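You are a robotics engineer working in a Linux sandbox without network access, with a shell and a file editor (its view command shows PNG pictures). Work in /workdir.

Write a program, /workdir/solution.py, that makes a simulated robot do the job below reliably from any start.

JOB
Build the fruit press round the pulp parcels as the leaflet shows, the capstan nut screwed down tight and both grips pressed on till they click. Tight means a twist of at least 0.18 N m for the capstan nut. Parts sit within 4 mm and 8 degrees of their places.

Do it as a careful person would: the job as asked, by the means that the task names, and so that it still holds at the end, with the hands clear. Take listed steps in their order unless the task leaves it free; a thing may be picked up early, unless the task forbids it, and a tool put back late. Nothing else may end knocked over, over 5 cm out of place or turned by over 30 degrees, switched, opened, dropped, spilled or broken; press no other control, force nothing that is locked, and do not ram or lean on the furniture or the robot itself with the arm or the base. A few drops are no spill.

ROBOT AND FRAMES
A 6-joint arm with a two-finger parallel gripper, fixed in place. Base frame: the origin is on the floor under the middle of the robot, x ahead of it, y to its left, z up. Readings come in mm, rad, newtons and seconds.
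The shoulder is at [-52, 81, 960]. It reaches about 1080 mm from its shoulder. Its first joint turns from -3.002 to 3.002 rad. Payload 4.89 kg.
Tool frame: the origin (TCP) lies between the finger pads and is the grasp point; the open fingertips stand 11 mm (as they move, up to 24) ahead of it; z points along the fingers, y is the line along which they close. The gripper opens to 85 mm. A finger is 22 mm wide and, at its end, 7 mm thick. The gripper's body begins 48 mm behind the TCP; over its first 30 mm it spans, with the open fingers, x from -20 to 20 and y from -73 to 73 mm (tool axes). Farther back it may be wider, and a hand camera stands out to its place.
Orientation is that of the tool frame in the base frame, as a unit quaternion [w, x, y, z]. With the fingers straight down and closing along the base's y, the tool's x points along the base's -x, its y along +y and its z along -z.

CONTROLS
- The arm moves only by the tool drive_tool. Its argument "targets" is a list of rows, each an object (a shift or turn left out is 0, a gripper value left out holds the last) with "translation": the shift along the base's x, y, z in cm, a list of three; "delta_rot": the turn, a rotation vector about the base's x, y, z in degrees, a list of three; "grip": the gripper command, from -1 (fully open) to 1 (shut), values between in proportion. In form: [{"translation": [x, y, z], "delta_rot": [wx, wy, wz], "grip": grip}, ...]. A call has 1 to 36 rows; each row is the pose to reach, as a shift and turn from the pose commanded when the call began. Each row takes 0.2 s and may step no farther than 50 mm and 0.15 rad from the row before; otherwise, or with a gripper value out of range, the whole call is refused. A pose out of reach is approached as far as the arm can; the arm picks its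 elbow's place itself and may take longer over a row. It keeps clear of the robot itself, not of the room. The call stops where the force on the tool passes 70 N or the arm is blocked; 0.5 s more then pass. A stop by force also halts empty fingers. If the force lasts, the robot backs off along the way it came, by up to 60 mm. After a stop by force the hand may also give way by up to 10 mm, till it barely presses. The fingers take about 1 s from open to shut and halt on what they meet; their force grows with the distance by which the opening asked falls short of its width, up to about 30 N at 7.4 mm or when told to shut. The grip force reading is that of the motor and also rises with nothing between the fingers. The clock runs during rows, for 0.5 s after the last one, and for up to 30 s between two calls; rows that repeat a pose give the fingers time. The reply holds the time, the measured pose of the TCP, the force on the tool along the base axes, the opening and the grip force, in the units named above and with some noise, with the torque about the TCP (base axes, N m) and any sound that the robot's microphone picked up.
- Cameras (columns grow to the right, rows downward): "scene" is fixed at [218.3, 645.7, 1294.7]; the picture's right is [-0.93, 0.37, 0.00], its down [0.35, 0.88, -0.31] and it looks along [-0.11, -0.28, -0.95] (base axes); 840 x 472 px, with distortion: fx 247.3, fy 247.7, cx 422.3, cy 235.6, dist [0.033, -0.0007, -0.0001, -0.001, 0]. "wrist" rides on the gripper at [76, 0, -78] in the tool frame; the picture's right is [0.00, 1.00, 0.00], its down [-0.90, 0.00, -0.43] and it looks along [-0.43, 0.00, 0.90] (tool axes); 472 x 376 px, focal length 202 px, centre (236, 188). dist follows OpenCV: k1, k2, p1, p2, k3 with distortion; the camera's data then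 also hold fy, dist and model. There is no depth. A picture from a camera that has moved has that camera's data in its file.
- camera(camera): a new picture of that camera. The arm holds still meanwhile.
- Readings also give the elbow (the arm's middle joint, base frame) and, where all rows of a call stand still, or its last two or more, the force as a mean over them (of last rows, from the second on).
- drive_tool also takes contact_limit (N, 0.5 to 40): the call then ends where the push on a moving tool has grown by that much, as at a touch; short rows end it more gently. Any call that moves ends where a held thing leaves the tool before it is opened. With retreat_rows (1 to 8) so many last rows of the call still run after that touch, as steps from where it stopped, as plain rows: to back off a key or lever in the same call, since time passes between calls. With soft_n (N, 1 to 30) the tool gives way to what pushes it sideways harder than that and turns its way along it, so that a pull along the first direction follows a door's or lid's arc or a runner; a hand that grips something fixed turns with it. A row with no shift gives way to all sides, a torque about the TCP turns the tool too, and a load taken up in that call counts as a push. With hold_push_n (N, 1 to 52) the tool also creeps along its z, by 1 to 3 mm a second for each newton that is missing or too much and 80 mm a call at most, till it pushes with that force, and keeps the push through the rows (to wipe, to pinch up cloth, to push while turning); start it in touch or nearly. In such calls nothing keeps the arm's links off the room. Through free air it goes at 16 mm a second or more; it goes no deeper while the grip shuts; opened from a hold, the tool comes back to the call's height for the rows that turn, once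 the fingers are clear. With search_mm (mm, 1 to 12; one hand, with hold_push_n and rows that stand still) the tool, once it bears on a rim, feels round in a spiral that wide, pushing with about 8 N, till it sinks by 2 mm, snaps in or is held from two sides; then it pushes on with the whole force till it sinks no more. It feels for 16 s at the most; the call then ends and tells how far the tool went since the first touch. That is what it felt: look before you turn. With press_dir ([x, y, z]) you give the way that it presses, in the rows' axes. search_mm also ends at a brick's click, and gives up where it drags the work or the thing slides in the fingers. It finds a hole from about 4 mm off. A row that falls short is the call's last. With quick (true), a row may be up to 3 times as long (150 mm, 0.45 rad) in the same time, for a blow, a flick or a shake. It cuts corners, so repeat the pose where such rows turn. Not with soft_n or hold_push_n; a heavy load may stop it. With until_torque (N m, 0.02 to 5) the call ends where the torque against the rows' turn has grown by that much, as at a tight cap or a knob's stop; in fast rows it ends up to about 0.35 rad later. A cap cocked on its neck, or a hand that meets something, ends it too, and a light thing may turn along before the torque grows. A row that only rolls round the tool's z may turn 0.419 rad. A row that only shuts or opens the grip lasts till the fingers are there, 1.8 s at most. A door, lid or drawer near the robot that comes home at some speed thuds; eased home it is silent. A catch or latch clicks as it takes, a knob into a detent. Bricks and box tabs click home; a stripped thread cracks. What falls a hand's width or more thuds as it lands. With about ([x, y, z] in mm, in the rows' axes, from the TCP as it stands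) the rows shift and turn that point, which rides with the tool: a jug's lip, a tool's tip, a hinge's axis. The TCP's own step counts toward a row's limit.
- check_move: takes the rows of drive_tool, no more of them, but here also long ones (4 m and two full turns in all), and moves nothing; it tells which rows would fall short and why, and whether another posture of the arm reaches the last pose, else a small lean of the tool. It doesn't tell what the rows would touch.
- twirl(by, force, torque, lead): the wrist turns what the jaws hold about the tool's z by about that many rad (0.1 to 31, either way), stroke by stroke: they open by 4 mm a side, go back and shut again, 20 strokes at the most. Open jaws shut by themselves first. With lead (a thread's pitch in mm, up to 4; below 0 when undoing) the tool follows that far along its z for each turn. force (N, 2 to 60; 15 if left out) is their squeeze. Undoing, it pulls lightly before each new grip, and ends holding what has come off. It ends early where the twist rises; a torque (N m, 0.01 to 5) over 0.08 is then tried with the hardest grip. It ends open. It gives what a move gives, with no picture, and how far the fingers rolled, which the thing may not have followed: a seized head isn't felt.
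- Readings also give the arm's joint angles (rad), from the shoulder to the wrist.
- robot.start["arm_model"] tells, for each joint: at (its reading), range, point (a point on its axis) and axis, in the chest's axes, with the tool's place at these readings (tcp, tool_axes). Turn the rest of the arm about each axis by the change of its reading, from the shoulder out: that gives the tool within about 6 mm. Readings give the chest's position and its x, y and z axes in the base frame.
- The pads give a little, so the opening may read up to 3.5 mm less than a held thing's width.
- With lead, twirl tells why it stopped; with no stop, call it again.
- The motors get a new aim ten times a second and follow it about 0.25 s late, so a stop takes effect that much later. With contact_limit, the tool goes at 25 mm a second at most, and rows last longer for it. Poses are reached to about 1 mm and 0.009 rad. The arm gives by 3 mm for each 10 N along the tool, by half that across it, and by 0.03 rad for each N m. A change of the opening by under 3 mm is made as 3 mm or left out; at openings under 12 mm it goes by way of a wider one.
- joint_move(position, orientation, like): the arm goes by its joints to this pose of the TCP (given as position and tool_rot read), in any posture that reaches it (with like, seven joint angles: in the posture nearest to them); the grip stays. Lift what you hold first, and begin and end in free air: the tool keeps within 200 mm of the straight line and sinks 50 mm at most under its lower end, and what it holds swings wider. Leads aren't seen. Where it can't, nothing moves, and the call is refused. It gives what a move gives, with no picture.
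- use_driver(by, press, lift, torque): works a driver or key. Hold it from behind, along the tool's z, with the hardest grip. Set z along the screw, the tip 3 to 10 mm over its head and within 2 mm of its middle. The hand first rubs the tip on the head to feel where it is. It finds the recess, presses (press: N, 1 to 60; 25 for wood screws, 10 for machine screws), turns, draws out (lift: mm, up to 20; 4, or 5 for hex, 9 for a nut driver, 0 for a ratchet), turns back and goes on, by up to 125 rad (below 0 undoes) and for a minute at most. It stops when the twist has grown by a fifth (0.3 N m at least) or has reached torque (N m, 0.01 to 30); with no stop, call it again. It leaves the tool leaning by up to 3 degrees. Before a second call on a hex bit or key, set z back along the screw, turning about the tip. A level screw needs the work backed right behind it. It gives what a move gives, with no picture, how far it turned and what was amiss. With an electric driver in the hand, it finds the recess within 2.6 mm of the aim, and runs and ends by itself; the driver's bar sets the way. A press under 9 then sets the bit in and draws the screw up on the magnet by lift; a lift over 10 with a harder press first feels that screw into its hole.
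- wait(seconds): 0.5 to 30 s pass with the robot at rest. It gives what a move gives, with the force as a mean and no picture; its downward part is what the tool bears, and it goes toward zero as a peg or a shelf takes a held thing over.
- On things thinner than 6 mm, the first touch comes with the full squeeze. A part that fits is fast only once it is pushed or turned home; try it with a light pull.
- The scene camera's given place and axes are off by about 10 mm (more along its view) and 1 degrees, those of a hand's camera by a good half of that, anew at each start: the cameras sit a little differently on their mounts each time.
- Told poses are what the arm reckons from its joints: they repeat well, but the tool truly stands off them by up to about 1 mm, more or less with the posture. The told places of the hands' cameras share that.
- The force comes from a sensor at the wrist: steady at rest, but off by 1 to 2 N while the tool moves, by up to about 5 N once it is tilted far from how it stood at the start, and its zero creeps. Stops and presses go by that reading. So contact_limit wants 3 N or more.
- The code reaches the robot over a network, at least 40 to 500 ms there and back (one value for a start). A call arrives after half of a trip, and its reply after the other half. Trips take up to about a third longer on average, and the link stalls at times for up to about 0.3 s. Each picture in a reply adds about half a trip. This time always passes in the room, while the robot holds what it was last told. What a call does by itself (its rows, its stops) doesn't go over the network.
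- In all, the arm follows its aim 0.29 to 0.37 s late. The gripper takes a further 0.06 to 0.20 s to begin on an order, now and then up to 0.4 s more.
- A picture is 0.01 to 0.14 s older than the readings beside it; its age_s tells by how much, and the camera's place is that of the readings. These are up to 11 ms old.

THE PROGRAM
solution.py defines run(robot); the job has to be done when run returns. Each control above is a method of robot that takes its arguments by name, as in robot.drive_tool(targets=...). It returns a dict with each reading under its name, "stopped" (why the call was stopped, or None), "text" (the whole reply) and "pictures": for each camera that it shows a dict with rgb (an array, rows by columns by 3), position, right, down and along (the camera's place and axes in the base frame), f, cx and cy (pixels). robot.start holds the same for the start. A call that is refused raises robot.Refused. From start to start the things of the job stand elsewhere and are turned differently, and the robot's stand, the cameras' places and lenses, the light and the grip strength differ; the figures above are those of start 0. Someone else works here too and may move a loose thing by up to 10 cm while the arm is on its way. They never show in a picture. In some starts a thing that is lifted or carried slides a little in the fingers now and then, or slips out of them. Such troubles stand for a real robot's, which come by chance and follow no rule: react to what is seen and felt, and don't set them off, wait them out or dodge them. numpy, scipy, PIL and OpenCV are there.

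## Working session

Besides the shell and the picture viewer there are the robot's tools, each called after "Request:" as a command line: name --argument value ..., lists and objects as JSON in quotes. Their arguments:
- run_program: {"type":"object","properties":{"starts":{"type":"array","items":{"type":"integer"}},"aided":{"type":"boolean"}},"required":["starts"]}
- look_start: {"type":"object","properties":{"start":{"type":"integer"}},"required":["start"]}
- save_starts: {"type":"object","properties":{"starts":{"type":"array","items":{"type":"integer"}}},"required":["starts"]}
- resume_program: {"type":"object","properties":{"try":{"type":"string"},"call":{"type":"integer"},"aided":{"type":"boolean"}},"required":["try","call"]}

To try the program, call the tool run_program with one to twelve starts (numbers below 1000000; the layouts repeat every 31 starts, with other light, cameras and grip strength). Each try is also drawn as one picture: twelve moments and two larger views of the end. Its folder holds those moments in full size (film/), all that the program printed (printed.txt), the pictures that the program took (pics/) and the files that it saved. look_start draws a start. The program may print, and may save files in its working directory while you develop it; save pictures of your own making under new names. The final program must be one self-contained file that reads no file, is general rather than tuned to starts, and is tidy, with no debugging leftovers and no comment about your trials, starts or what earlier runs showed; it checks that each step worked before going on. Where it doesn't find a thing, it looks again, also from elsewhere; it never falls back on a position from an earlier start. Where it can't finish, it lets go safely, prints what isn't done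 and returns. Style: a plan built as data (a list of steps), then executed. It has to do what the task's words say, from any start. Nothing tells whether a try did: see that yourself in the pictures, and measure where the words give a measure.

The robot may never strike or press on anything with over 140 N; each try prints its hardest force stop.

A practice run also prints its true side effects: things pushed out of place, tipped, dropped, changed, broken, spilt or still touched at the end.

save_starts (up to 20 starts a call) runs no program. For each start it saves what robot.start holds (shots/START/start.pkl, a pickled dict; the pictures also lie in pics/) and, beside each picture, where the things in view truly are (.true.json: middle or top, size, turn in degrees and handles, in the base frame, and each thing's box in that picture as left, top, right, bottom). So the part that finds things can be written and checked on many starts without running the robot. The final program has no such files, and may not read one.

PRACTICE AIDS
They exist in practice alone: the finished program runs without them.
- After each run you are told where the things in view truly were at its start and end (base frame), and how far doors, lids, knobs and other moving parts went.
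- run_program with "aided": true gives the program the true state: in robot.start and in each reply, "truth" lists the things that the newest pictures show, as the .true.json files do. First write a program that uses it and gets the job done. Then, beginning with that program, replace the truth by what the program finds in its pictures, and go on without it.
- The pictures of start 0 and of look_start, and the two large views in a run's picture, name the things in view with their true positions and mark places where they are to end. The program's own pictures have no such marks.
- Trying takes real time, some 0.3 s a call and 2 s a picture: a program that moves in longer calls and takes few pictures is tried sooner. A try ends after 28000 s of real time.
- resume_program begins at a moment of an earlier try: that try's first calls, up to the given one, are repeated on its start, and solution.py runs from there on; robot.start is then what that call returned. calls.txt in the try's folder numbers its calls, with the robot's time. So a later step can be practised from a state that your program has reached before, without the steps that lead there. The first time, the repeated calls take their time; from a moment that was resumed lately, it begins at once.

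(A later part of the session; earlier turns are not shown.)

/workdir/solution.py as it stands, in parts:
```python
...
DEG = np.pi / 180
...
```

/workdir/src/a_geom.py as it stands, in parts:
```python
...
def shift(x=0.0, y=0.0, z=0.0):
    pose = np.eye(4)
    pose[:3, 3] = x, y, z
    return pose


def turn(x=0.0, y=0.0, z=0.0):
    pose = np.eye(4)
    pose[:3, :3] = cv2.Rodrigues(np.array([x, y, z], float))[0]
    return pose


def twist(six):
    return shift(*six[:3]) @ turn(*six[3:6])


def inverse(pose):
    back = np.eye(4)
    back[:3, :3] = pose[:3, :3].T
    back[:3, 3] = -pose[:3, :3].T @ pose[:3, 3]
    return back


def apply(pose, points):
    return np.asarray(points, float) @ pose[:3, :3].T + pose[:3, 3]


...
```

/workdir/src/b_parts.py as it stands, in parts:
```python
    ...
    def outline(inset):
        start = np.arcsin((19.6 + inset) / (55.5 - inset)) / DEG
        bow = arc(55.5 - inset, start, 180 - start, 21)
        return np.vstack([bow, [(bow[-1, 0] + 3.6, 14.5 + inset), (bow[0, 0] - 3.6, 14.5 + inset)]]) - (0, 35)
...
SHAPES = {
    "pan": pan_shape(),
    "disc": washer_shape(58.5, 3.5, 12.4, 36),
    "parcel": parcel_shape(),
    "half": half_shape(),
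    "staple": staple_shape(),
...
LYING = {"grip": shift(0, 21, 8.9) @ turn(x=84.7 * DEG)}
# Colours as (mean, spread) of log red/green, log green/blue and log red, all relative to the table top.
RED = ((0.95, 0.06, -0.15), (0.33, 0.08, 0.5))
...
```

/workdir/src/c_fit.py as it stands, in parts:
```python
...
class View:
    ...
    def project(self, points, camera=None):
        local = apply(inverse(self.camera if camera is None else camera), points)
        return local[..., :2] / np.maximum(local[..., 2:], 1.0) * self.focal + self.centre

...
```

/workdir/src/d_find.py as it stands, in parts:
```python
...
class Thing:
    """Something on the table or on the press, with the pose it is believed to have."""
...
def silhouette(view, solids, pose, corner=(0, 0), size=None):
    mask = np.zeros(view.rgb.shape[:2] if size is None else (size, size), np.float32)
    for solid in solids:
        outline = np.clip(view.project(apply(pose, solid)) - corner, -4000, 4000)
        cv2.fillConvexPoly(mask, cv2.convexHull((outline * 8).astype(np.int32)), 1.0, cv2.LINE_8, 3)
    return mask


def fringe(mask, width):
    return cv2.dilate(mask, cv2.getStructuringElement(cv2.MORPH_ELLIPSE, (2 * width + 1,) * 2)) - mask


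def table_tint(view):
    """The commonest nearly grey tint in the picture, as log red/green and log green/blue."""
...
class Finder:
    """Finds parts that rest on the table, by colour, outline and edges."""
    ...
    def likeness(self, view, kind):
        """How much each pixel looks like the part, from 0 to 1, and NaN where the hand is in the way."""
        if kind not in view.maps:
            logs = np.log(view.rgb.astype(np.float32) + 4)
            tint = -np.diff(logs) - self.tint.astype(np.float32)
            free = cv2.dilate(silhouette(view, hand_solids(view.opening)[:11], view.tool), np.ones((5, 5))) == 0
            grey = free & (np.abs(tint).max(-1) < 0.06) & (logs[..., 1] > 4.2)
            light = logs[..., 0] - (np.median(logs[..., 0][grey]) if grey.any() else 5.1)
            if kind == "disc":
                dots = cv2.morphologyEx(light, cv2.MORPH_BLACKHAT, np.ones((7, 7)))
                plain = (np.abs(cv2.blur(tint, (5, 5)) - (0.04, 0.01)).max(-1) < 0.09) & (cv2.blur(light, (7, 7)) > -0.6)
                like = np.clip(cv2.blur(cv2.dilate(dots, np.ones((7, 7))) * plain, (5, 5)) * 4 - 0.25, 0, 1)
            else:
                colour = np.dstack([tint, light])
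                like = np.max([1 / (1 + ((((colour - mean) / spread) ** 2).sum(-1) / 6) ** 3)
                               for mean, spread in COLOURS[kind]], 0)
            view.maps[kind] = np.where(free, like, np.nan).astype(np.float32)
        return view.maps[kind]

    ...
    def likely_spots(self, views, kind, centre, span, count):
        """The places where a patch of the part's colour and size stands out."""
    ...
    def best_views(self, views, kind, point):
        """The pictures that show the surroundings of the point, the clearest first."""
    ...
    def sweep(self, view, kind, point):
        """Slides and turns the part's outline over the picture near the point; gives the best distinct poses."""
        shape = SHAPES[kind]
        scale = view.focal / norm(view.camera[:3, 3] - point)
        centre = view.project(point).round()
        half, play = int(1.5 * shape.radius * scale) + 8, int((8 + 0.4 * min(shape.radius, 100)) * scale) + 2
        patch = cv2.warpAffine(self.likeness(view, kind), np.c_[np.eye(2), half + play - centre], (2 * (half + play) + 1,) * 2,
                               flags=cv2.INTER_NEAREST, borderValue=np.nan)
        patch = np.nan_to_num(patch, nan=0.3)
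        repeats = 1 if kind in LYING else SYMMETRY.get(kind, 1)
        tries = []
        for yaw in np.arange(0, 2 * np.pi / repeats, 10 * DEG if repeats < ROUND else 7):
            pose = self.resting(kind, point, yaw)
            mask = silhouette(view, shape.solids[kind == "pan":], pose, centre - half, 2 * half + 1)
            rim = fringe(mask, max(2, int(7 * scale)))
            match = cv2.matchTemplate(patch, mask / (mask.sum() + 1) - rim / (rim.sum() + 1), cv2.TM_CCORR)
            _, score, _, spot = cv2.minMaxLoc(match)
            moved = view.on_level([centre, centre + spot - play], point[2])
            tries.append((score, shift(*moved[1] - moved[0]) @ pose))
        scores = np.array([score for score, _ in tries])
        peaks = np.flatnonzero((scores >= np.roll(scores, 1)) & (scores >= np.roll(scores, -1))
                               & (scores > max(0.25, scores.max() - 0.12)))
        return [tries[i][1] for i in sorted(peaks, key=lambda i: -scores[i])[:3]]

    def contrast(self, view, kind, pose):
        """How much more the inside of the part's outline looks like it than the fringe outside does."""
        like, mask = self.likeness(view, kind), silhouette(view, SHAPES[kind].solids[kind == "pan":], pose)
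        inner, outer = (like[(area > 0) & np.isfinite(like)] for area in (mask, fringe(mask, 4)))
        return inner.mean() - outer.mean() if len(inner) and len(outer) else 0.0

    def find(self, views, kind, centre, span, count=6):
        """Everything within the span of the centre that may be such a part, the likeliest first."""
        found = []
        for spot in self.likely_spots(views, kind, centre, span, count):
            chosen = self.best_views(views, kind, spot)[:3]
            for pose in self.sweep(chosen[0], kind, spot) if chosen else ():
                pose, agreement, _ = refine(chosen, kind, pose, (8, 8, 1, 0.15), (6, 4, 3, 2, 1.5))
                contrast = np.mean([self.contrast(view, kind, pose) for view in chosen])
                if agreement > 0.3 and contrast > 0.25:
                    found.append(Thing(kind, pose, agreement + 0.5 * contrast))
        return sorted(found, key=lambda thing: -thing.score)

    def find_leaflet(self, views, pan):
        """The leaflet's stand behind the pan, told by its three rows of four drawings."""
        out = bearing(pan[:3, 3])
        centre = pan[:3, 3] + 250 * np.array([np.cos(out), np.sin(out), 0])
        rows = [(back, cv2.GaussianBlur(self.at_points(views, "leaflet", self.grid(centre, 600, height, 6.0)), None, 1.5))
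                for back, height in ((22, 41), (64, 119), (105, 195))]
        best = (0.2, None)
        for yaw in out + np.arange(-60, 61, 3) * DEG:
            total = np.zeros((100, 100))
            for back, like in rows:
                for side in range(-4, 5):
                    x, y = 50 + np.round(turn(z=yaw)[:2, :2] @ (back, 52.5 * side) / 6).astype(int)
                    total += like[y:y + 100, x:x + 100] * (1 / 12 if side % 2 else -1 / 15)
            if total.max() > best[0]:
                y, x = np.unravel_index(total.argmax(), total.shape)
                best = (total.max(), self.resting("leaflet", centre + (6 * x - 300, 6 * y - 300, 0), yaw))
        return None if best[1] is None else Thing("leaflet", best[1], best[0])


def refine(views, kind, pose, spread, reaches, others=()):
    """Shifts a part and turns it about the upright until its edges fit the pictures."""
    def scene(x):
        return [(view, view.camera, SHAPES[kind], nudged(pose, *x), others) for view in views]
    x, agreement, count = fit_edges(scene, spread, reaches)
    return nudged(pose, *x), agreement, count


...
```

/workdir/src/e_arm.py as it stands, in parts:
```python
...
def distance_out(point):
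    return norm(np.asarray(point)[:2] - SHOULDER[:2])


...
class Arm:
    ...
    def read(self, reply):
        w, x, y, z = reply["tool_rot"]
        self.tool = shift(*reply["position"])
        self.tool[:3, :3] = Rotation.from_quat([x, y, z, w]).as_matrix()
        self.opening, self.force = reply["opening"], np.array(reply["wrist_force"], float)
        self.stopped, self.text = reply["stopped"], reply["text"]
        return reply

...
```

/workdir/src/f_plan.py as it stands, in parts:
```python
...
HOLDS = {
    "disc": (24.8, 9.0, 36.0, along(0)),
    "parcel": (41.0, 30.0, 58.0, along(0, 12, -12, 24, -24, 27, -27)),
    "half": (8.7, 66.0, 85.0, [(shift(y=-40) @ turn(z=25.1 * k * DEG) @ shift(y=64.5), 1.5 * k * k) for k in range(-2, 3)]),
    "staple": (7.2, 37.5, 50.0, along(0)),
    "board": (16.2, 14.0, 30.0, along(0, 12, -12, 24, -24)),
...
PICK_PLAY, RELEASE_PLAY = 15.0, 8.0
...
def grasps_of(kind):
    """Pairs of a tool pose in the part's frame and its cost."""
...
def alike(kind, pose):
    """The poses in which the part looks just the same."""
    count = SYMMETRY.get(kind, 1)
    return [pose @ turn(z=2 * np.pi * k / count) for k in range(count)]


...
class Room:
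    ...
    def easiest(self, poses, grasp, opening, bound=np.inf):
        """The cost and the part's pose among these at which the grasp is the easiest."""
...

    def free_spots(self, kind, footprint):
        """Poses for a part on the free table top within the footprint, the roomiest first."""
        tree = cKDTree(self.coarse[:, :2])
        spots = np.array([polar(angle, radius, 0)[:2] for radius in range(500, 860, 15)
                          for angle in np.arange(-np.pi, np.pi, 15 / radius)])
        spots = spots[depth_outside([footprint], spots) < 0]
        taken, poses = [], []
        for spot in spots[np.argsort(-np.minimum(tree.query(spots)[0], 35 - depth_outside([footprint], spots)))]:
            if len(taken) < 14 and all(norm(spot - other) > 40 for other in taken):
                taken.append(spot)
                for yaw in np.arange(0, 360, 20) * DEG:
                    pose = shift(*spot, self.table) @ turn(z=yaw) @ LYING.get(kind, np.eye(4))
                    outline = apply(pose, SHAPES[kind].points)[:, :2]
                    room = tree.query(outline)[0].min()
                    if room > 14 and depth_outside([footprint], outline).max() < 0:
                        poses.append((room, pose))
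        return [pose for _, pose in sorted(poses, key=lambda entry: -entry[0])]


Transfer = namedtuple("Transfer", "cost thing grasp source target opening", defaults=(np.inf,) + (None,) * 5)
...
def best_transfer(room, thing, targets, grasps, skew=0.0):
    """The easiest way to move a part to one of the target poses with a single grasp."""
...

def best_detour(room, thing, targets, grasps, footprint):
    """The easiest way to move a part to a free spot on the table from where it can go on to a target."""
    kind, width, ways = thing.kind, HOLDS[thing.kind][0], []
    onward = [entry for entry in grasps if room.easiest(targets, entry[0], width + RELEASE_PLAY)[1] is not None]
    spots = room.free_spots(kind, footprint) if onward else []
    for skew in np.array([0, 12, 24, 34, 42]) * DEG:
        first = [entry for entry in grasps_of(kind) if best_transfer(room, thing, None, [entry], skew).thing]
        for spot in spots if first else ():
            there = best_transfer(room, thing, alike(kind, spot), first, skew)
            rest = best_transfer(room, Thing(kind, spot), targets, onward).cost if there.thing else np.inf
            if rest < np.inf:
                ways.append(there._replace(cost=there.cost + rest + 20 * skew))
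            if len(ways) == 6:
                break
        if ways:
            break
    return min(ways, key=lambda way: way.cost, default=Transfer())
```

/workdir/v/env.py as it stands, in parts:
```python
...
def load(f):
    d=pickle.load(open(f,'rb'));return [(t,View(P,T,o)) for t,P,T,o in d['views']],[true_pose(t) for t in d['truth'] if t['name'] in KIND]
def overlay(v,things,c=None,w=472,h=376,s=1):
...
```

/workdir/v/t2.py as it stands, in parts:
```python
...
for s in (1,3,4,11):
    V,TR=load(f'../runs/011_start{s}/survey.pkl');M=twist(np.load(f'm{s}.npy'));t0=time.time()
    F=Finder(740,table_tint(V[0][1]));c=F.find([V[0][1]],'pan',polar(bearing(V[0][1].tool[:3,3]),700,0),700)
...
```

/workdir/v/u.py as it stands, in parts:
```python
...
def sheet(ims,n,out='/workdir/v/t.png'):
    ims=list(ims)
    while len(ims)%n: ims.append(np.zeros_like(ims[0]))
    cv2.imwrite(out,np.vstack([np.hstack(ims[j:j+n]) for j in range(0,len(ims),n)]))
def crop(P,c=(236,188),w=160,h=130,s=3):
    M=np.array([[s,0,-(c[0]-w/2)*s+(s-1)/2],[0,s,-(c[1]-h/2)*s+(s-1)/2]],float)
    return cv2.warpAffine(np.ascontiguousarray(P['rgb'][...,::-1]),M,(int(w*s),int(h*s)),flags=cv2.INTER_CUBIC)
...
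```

View /workdir/v/t.png

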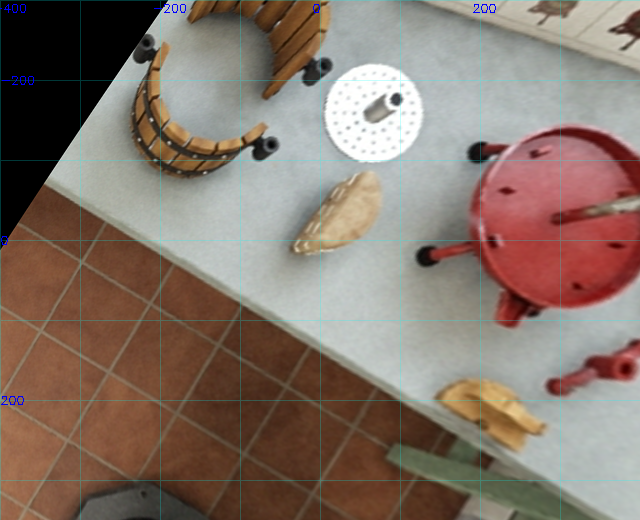

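```bash
cd /workdir && python3 - <<'E'
p='/workdir/src/f_plan.py';s=open(p).read()
i=s.index('def best_detour')
s=s[:i]+'''def best_detour(room, thing, spots, targets=(), grasps=()):
    """The easiest way to move a part to one of the spots, from where it can go on to one of the targets, if any."""
    kind, width, ways = thing.kind, HOLDS[thing.kind][0], []
    onward = [entry for entry in grasps if room.easiest(targets, entry[0], width + RELEASE_PLAY)[1] is not None]
    for skew in np.array([0, 12, 24, 34, 42] if onward or not targets else []) * DEG:
        first = [entry for entry in grasps_of(kind) if best_transfer(room, thing, None, [entry], skew).thing]
        for spot in spots if first else ():
            there = best_transfer(room, thing, alike(kind, spot), first, skew)
            rest = best_transfer(room, Thing(kind, spot), targets, onward).cost if there.thing and targets else 0
            if there.cost + rest < np.inf:
                ways.append(there._replace(cost=there.cost + rest + 20 * skew))
            if len(ways) == 6:
                break
        if ways:
            break
    return cheapest(ways)


def cheapest(ways):
    return min(ways, key=lambda way: way.cost, default=Transfer())
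'''
s=s.replace('''    def free_spots(self, kind, footprint):
        """Poses for a part on the free table top within the footprint, the roomiest first."""
        tree = cKDTree(self.coarse[:, :2])
''','''    def free_spots(self, kind, footprint, shunned=np.zeros((0, 2))):
        """Poses for a part on the free table top within the footprint, the roomiest first."""
        tree = cKDTree(np.vstack([self.coarse[:, :2], shunned]))
''')
open(p,'w').write(s)

p='/workdir/src/d_find.py';s=open(p).read()
s=s.replace('''            if kind == "disc":
''','''            if kind == "table":
                like = (np.abs(tint).max(-1) < 0.11) & (light > -1.0)
            elif kind == "disc":
''')
s=s.replace('''        return [tries[i][1] for i in sorted(peaks, key=lambda i: -scores[i])[:3]]
''','''        poses = [tries[i][1] for i in sorted(peaks, key=lambda i: -scores[i])[:3]]
        return poses + [pose @ change for pose in poses[:1] for change in LOOKALIKES.get(kind, ())]
''')
s=s.replace('''        like, mask = self.likeness(view, kind), silhouette(view, SHAPES[kind].solids[kind == "pan":], pose)
        inner, outer = (like[(area > 0) & np.isfinite(like)] for area in (mask, fringe(mask, 4)))
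        return inner.mean() - outer.mean() if len(inner) and len(outer) else 0.0
''','''        like, mask = self.likeness(view, kind), silhouette(view, SHAPES[kind].solids[kind == "pan":], pose)
        inner, outer = (like[(area > 0) & np.isfinite(like)] for area in (mask, fringe(mask, 4)))
        return inner.mean() - outer.mean() if len(inner) and len(outer) else 0.0

    def on_table(self, view, kind, pose):
        """Whether table top shows round the part's outline."""
        around = self.likeness(view, "table")[fringe(silhouette(view, SHAPES[kind].solids, pose), 9) > 0]
        return np.nansum(around) > 0.3 * np.isfinite(around).sum()
''')
s=s.replace('''                if agreement > 0.3 and contrast > 0.25:
''','''                if agreement > 0.3 and contrast > 0.25 and any(self.on_table(view, kind, pose) for view in chosen):
''')
open(p,'w').write(s)
p='/workdir/src/b_parts.py';s=open(p).read()
s=s.replace('''# Colours as''','''# Changes of pose that leave a part's outline much the same.
LOOKALIKES = {"half": [shift(y=-40) @ turn(z=side * 25.1 * DEG) @ shift(y=40) for side in (1, -1)],
              "grip": [inverse(LYING["grip"]) @ turn(z=np.pi) @ LYING["grip"]]}
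# Colours as''')
open(p,'w').write(s)
E
cd v; python3 t2.py
```

```text
1 first [(14, 1, np.float32(0.99)), (13, 41, np.float32(0.83)), (13, -38, np.float32(0.81))]
leaflet (array([953., 166., 740.]), 2, np.float64(0.41)) 1.0965766906738281
14 block 1.26 1/-0| block 1.24 0/-0| plate 1.23 0/0| rack 1.19 1/-0| board 1.16 1/-1| board 1.11 1/-0| disc 1.08 0/0| grip 1.08 2/-1| half 1.07 0/0| grip 1.05 1/-0| nut 1.03 1/-0| parcel 1.03 0/1| parcel 0.95 1/-0| half 0.83 17/-25|
  false grip 0.85 41/-178| grip 0.85 41/-178| grip 0.85 41/180| grip 0.84 41/-180| half 0.83 17/-25| half 0.83 17/-25| half 0.79 18/25| grip 0.75 329/159| grip 0.69 297/21| grip 0.66 274/-85| grip 0.65 222/-142| grip 0.65 222/-142| grip 0.63 293/17| grip 0.62 304/-13| grip 0.62 182/34| grip 0.61 304/-96| 10
3 first []
leaflet (array([ 762., -705.,  740.]), -49, np.float64(0.39)) 0.8325912952423096
14 plate 1.18 1/0| block 1.16 0/-1| rack 1.16 1/-0| disc 1.15 1/0| half 1.11 0/-0| grip 1.11 1/0| block 1.10 2/-1| board 1.10 1/-1| board 1.08 1/-0| grip 1.04 0/-2| parcel 1.03 1/-0| parcel 1.00 2/-0| nut 0.96 0/-1| half 0.84 17/-26|
  false grip 0.95 41/-180| grip 0.95 41/-180| grip 0.92 42/176| grip 0.91 42/176| grip 0.89 650/-138| grip 0.89 650/-138| grip 0.86 672/45| half 0.84 17/-26| half 0.76 34/-51| half 0.76 34/-51| grip 0.68 436/-8| grip 0.67 206/-165| grip 0.67 206/-166| grip 0.67 110/26| grip 0.66 451/-176| grip 0.66 451/-176| parcel 0.66 563/166| grip 0.66 167/23| parcel 0.66 554/-14| rack 0.65 627/-83| grip 0.64 111/24| parcel 0.62 559/103| grip 0.62 144/-167| 9
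4 first [(5, 35, np.float32(0.8)), (5, 168, np.float32(0.78)), (5, -39, np.float32(0.78))]
leaflet (array([730., 597., 740.]), 57, np.float64(0.49)) 1.0464491844177246
13 block 1.20 2/-0| rack 1.14 2/1| plate 1.07 2/0| board 1.06 2/-0| board 1.02 2/-1| block 1.02 2/-1| parcel 1.01 2/-1| half 0.98 3/-0| parcel 0.95 3/0| half 0.95 2/-0| disc 0.93 1/0| grip 0.90 3/1| nut 0.89 2/-0|
  false grip 0.77 39/-179| grip 0.77 39/-179| half 0.73 17/25| half 0.70 17/-25| half 0.69 16/-25| half 0.68 18/25| block 0.65 352/-70| rack 0.65 640/49| rack 0.65 635/-34| rack 0.63 632/-74| grip 0.61 192/-101| 10
11 first []
leaflet (array([1101.,  215.,  740.]), -26, np.float64(0.33)) 0.8386611938476562
14 block 1.20 0/-0| plate 1.17 0/0| rack 1.13 1/0| grip 1.13 1/-0| half 1.12 1/0| block 1.11 1/-0| disc 1.10 0/0| board 1.09 1/0| board 1.08 1/0| half 1.08 0/0| grip 1.08 1/1| parcel 1.07 1/1| nut 1.04 0/0| parcel 1.02 1/1|
  false grip 1.02 957/-105| grip 0.90 41/180| grip 0.90 41/180| grip 0.88 904/72| grip 0.85 41/-177| grip 0.85 41/-177| half 0.81 18/26| grip 0.81 903/74| grip 0.79 936/-180| half 0.79 17/-25| half 0.75 18/-25| rack 0.74 683/9| rack 0.74 669/69| grip 0.71 299/38| half 0.71 17/25| rack 0.69 676/-75| rack 0.68 666/-20| grip 0.67 339/-148| grip 0.67 339/-148| parcel 0.67 346/45| grip 0.66 182/40| grip 0.65 278/-148| parcel 0.64 347/-134| rack 0.64 672/52| parcel 0.64 378/62| parcel 0.62 343/175| 9
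```

```bash
cd /workdir && python3 - <<'E'
p='/workdir/src/d_find.py';s=open(p).read()
s=s.replace('''        poses = [tries[i][1] for i in sorted(peaks, key=lambda i: -scores[i])[:3]]
        return poses + [pose @ change for pose in poses[:1] for change in LOOKALIKES.get(kind, ())]
''','''        return [tries[i][1] for i in sorted(peaks, key=lambda i: -scores[i])[:3]]
''')
i=s.index('    def find(self');j=s.index('    def find_leaflet')
s=s[:i]+'''    def rated(self, views, kind, pose, others=()):
        """The part that fits the pictures near this pose, scored by its edges and its colour."""
        pose, agreement, _ = refine(views, kind, pose, (8, 8, 0.7, 0.15), (6, 4, 3, 2, 1.5), others)
        contrast = np.mean([self.contrast(view, kind, pose) for view in views])
        likely = agreement > 0.3 and contrast > 0.25 and any(self.on_table(view, kind, pose) for view in views)
        return Thing(kind, pose, agreement + 0.5 * contrast if likely else 0.0)

    def best_fit(self, views, kind, poses, others=()):
        """The best scoring part near one of these poses or near a pose that looks like it."""
        best = max((self.rated(views, kind, pose, others) for pose in poses), key=lambda thing: thing.score)
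        for _ in range(3):
            rivals = [self.rated(views, kind, best.pose @ change, others) for change in LOOKALIKES.get(kind, ())]
            rival = max([best] + rivals, key=lambda thing: thing.score)
            if rival is best:
                break
            best = rival
        return best

    def find(self, views, kind, centre, span, count=6):
        """Everything within the span of the centre that may be such a part, the likeliest first."""
        found = []
        for spot in self.likely_spots(views, kind, centre, span, count):
            chosen = self.best_views(views, kind, spot)[:3]
            poses = self.sweep(chosen[0], kind, spot) if chosen else []
            if poses:
                found.append(self.best_fit(chosen, kind, poses))
        return sorted((thing for thing in found if thing.score > 0.55), key=lambda thing: -thing.score)

'''+s[j:]
open(p,'w').write(s)
E
cd v; cat > t5.py <<'E'
from env import *
ims=[]
for s in (3,4,11):
    V,TR=load(f'../runs/011_start{s}/survey.pkl');M=twist(np.load(f'm{s}.npy'))
    for t,v in V: v.camera=v.told@M
    F=Finder(740,np.median([table_tint(v) for t,v in V if t=='pan'],0));sv=[v for t,v in V if t=='survey']
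    C=F.find(sv,'grip',TR[0][1][:3,3],720,10);print(s,[(round(float(t.score),2),round(distance_out(t.middle))) for t in C])
    for T in [t.pose for t in C[:4]]+[T for k,T in TR if k=='grip']:
        p=apply(T,[0,0,21]);v=F.best_views(sv,'grip',p)[0];c=v.project(p)
        im=overlay(v,[('grip',T)],c,80,60,3);lk=u.crop(dict(rgb=np.dstack([np.nan_to_num(F.likeness(v,'grip'))*255]*3).astype('u1')),c,80,60,3);ims.append(np.vstack([im,lk[45:135]]))
u.sheet(ims,6)
E
python3 t5.py
```

```text
3 [(1.08, 623), (1.02, 777), (0.91, 1229), (0.71, 585), (0.67, 945), (0.67, 680), (0.66, 682), (0.63, 631), (0.62, 610), (0.61, 585)]
4 [(0.96, 535), (0.91, 488), (0.6, 657)]
11 [(1.12, 890), (1.07, 697), (1.01, 1336), (0.71, 806), (0.65, 828), (0.64, 802), (0.61, 510), (0.58, 663), (0.58, 665)]Traceback (most recent call last):
  File "/workdir/v/t5.py", line 9, in <module>
    p=apply(T,[0,0,21]);v=F.best_views(sv,'grip',p)[0];c=v.project(p)
                          ~~~~~~~~~~~~~~~~~~~~~~~~~^^^
IndexError: list index out of range
```

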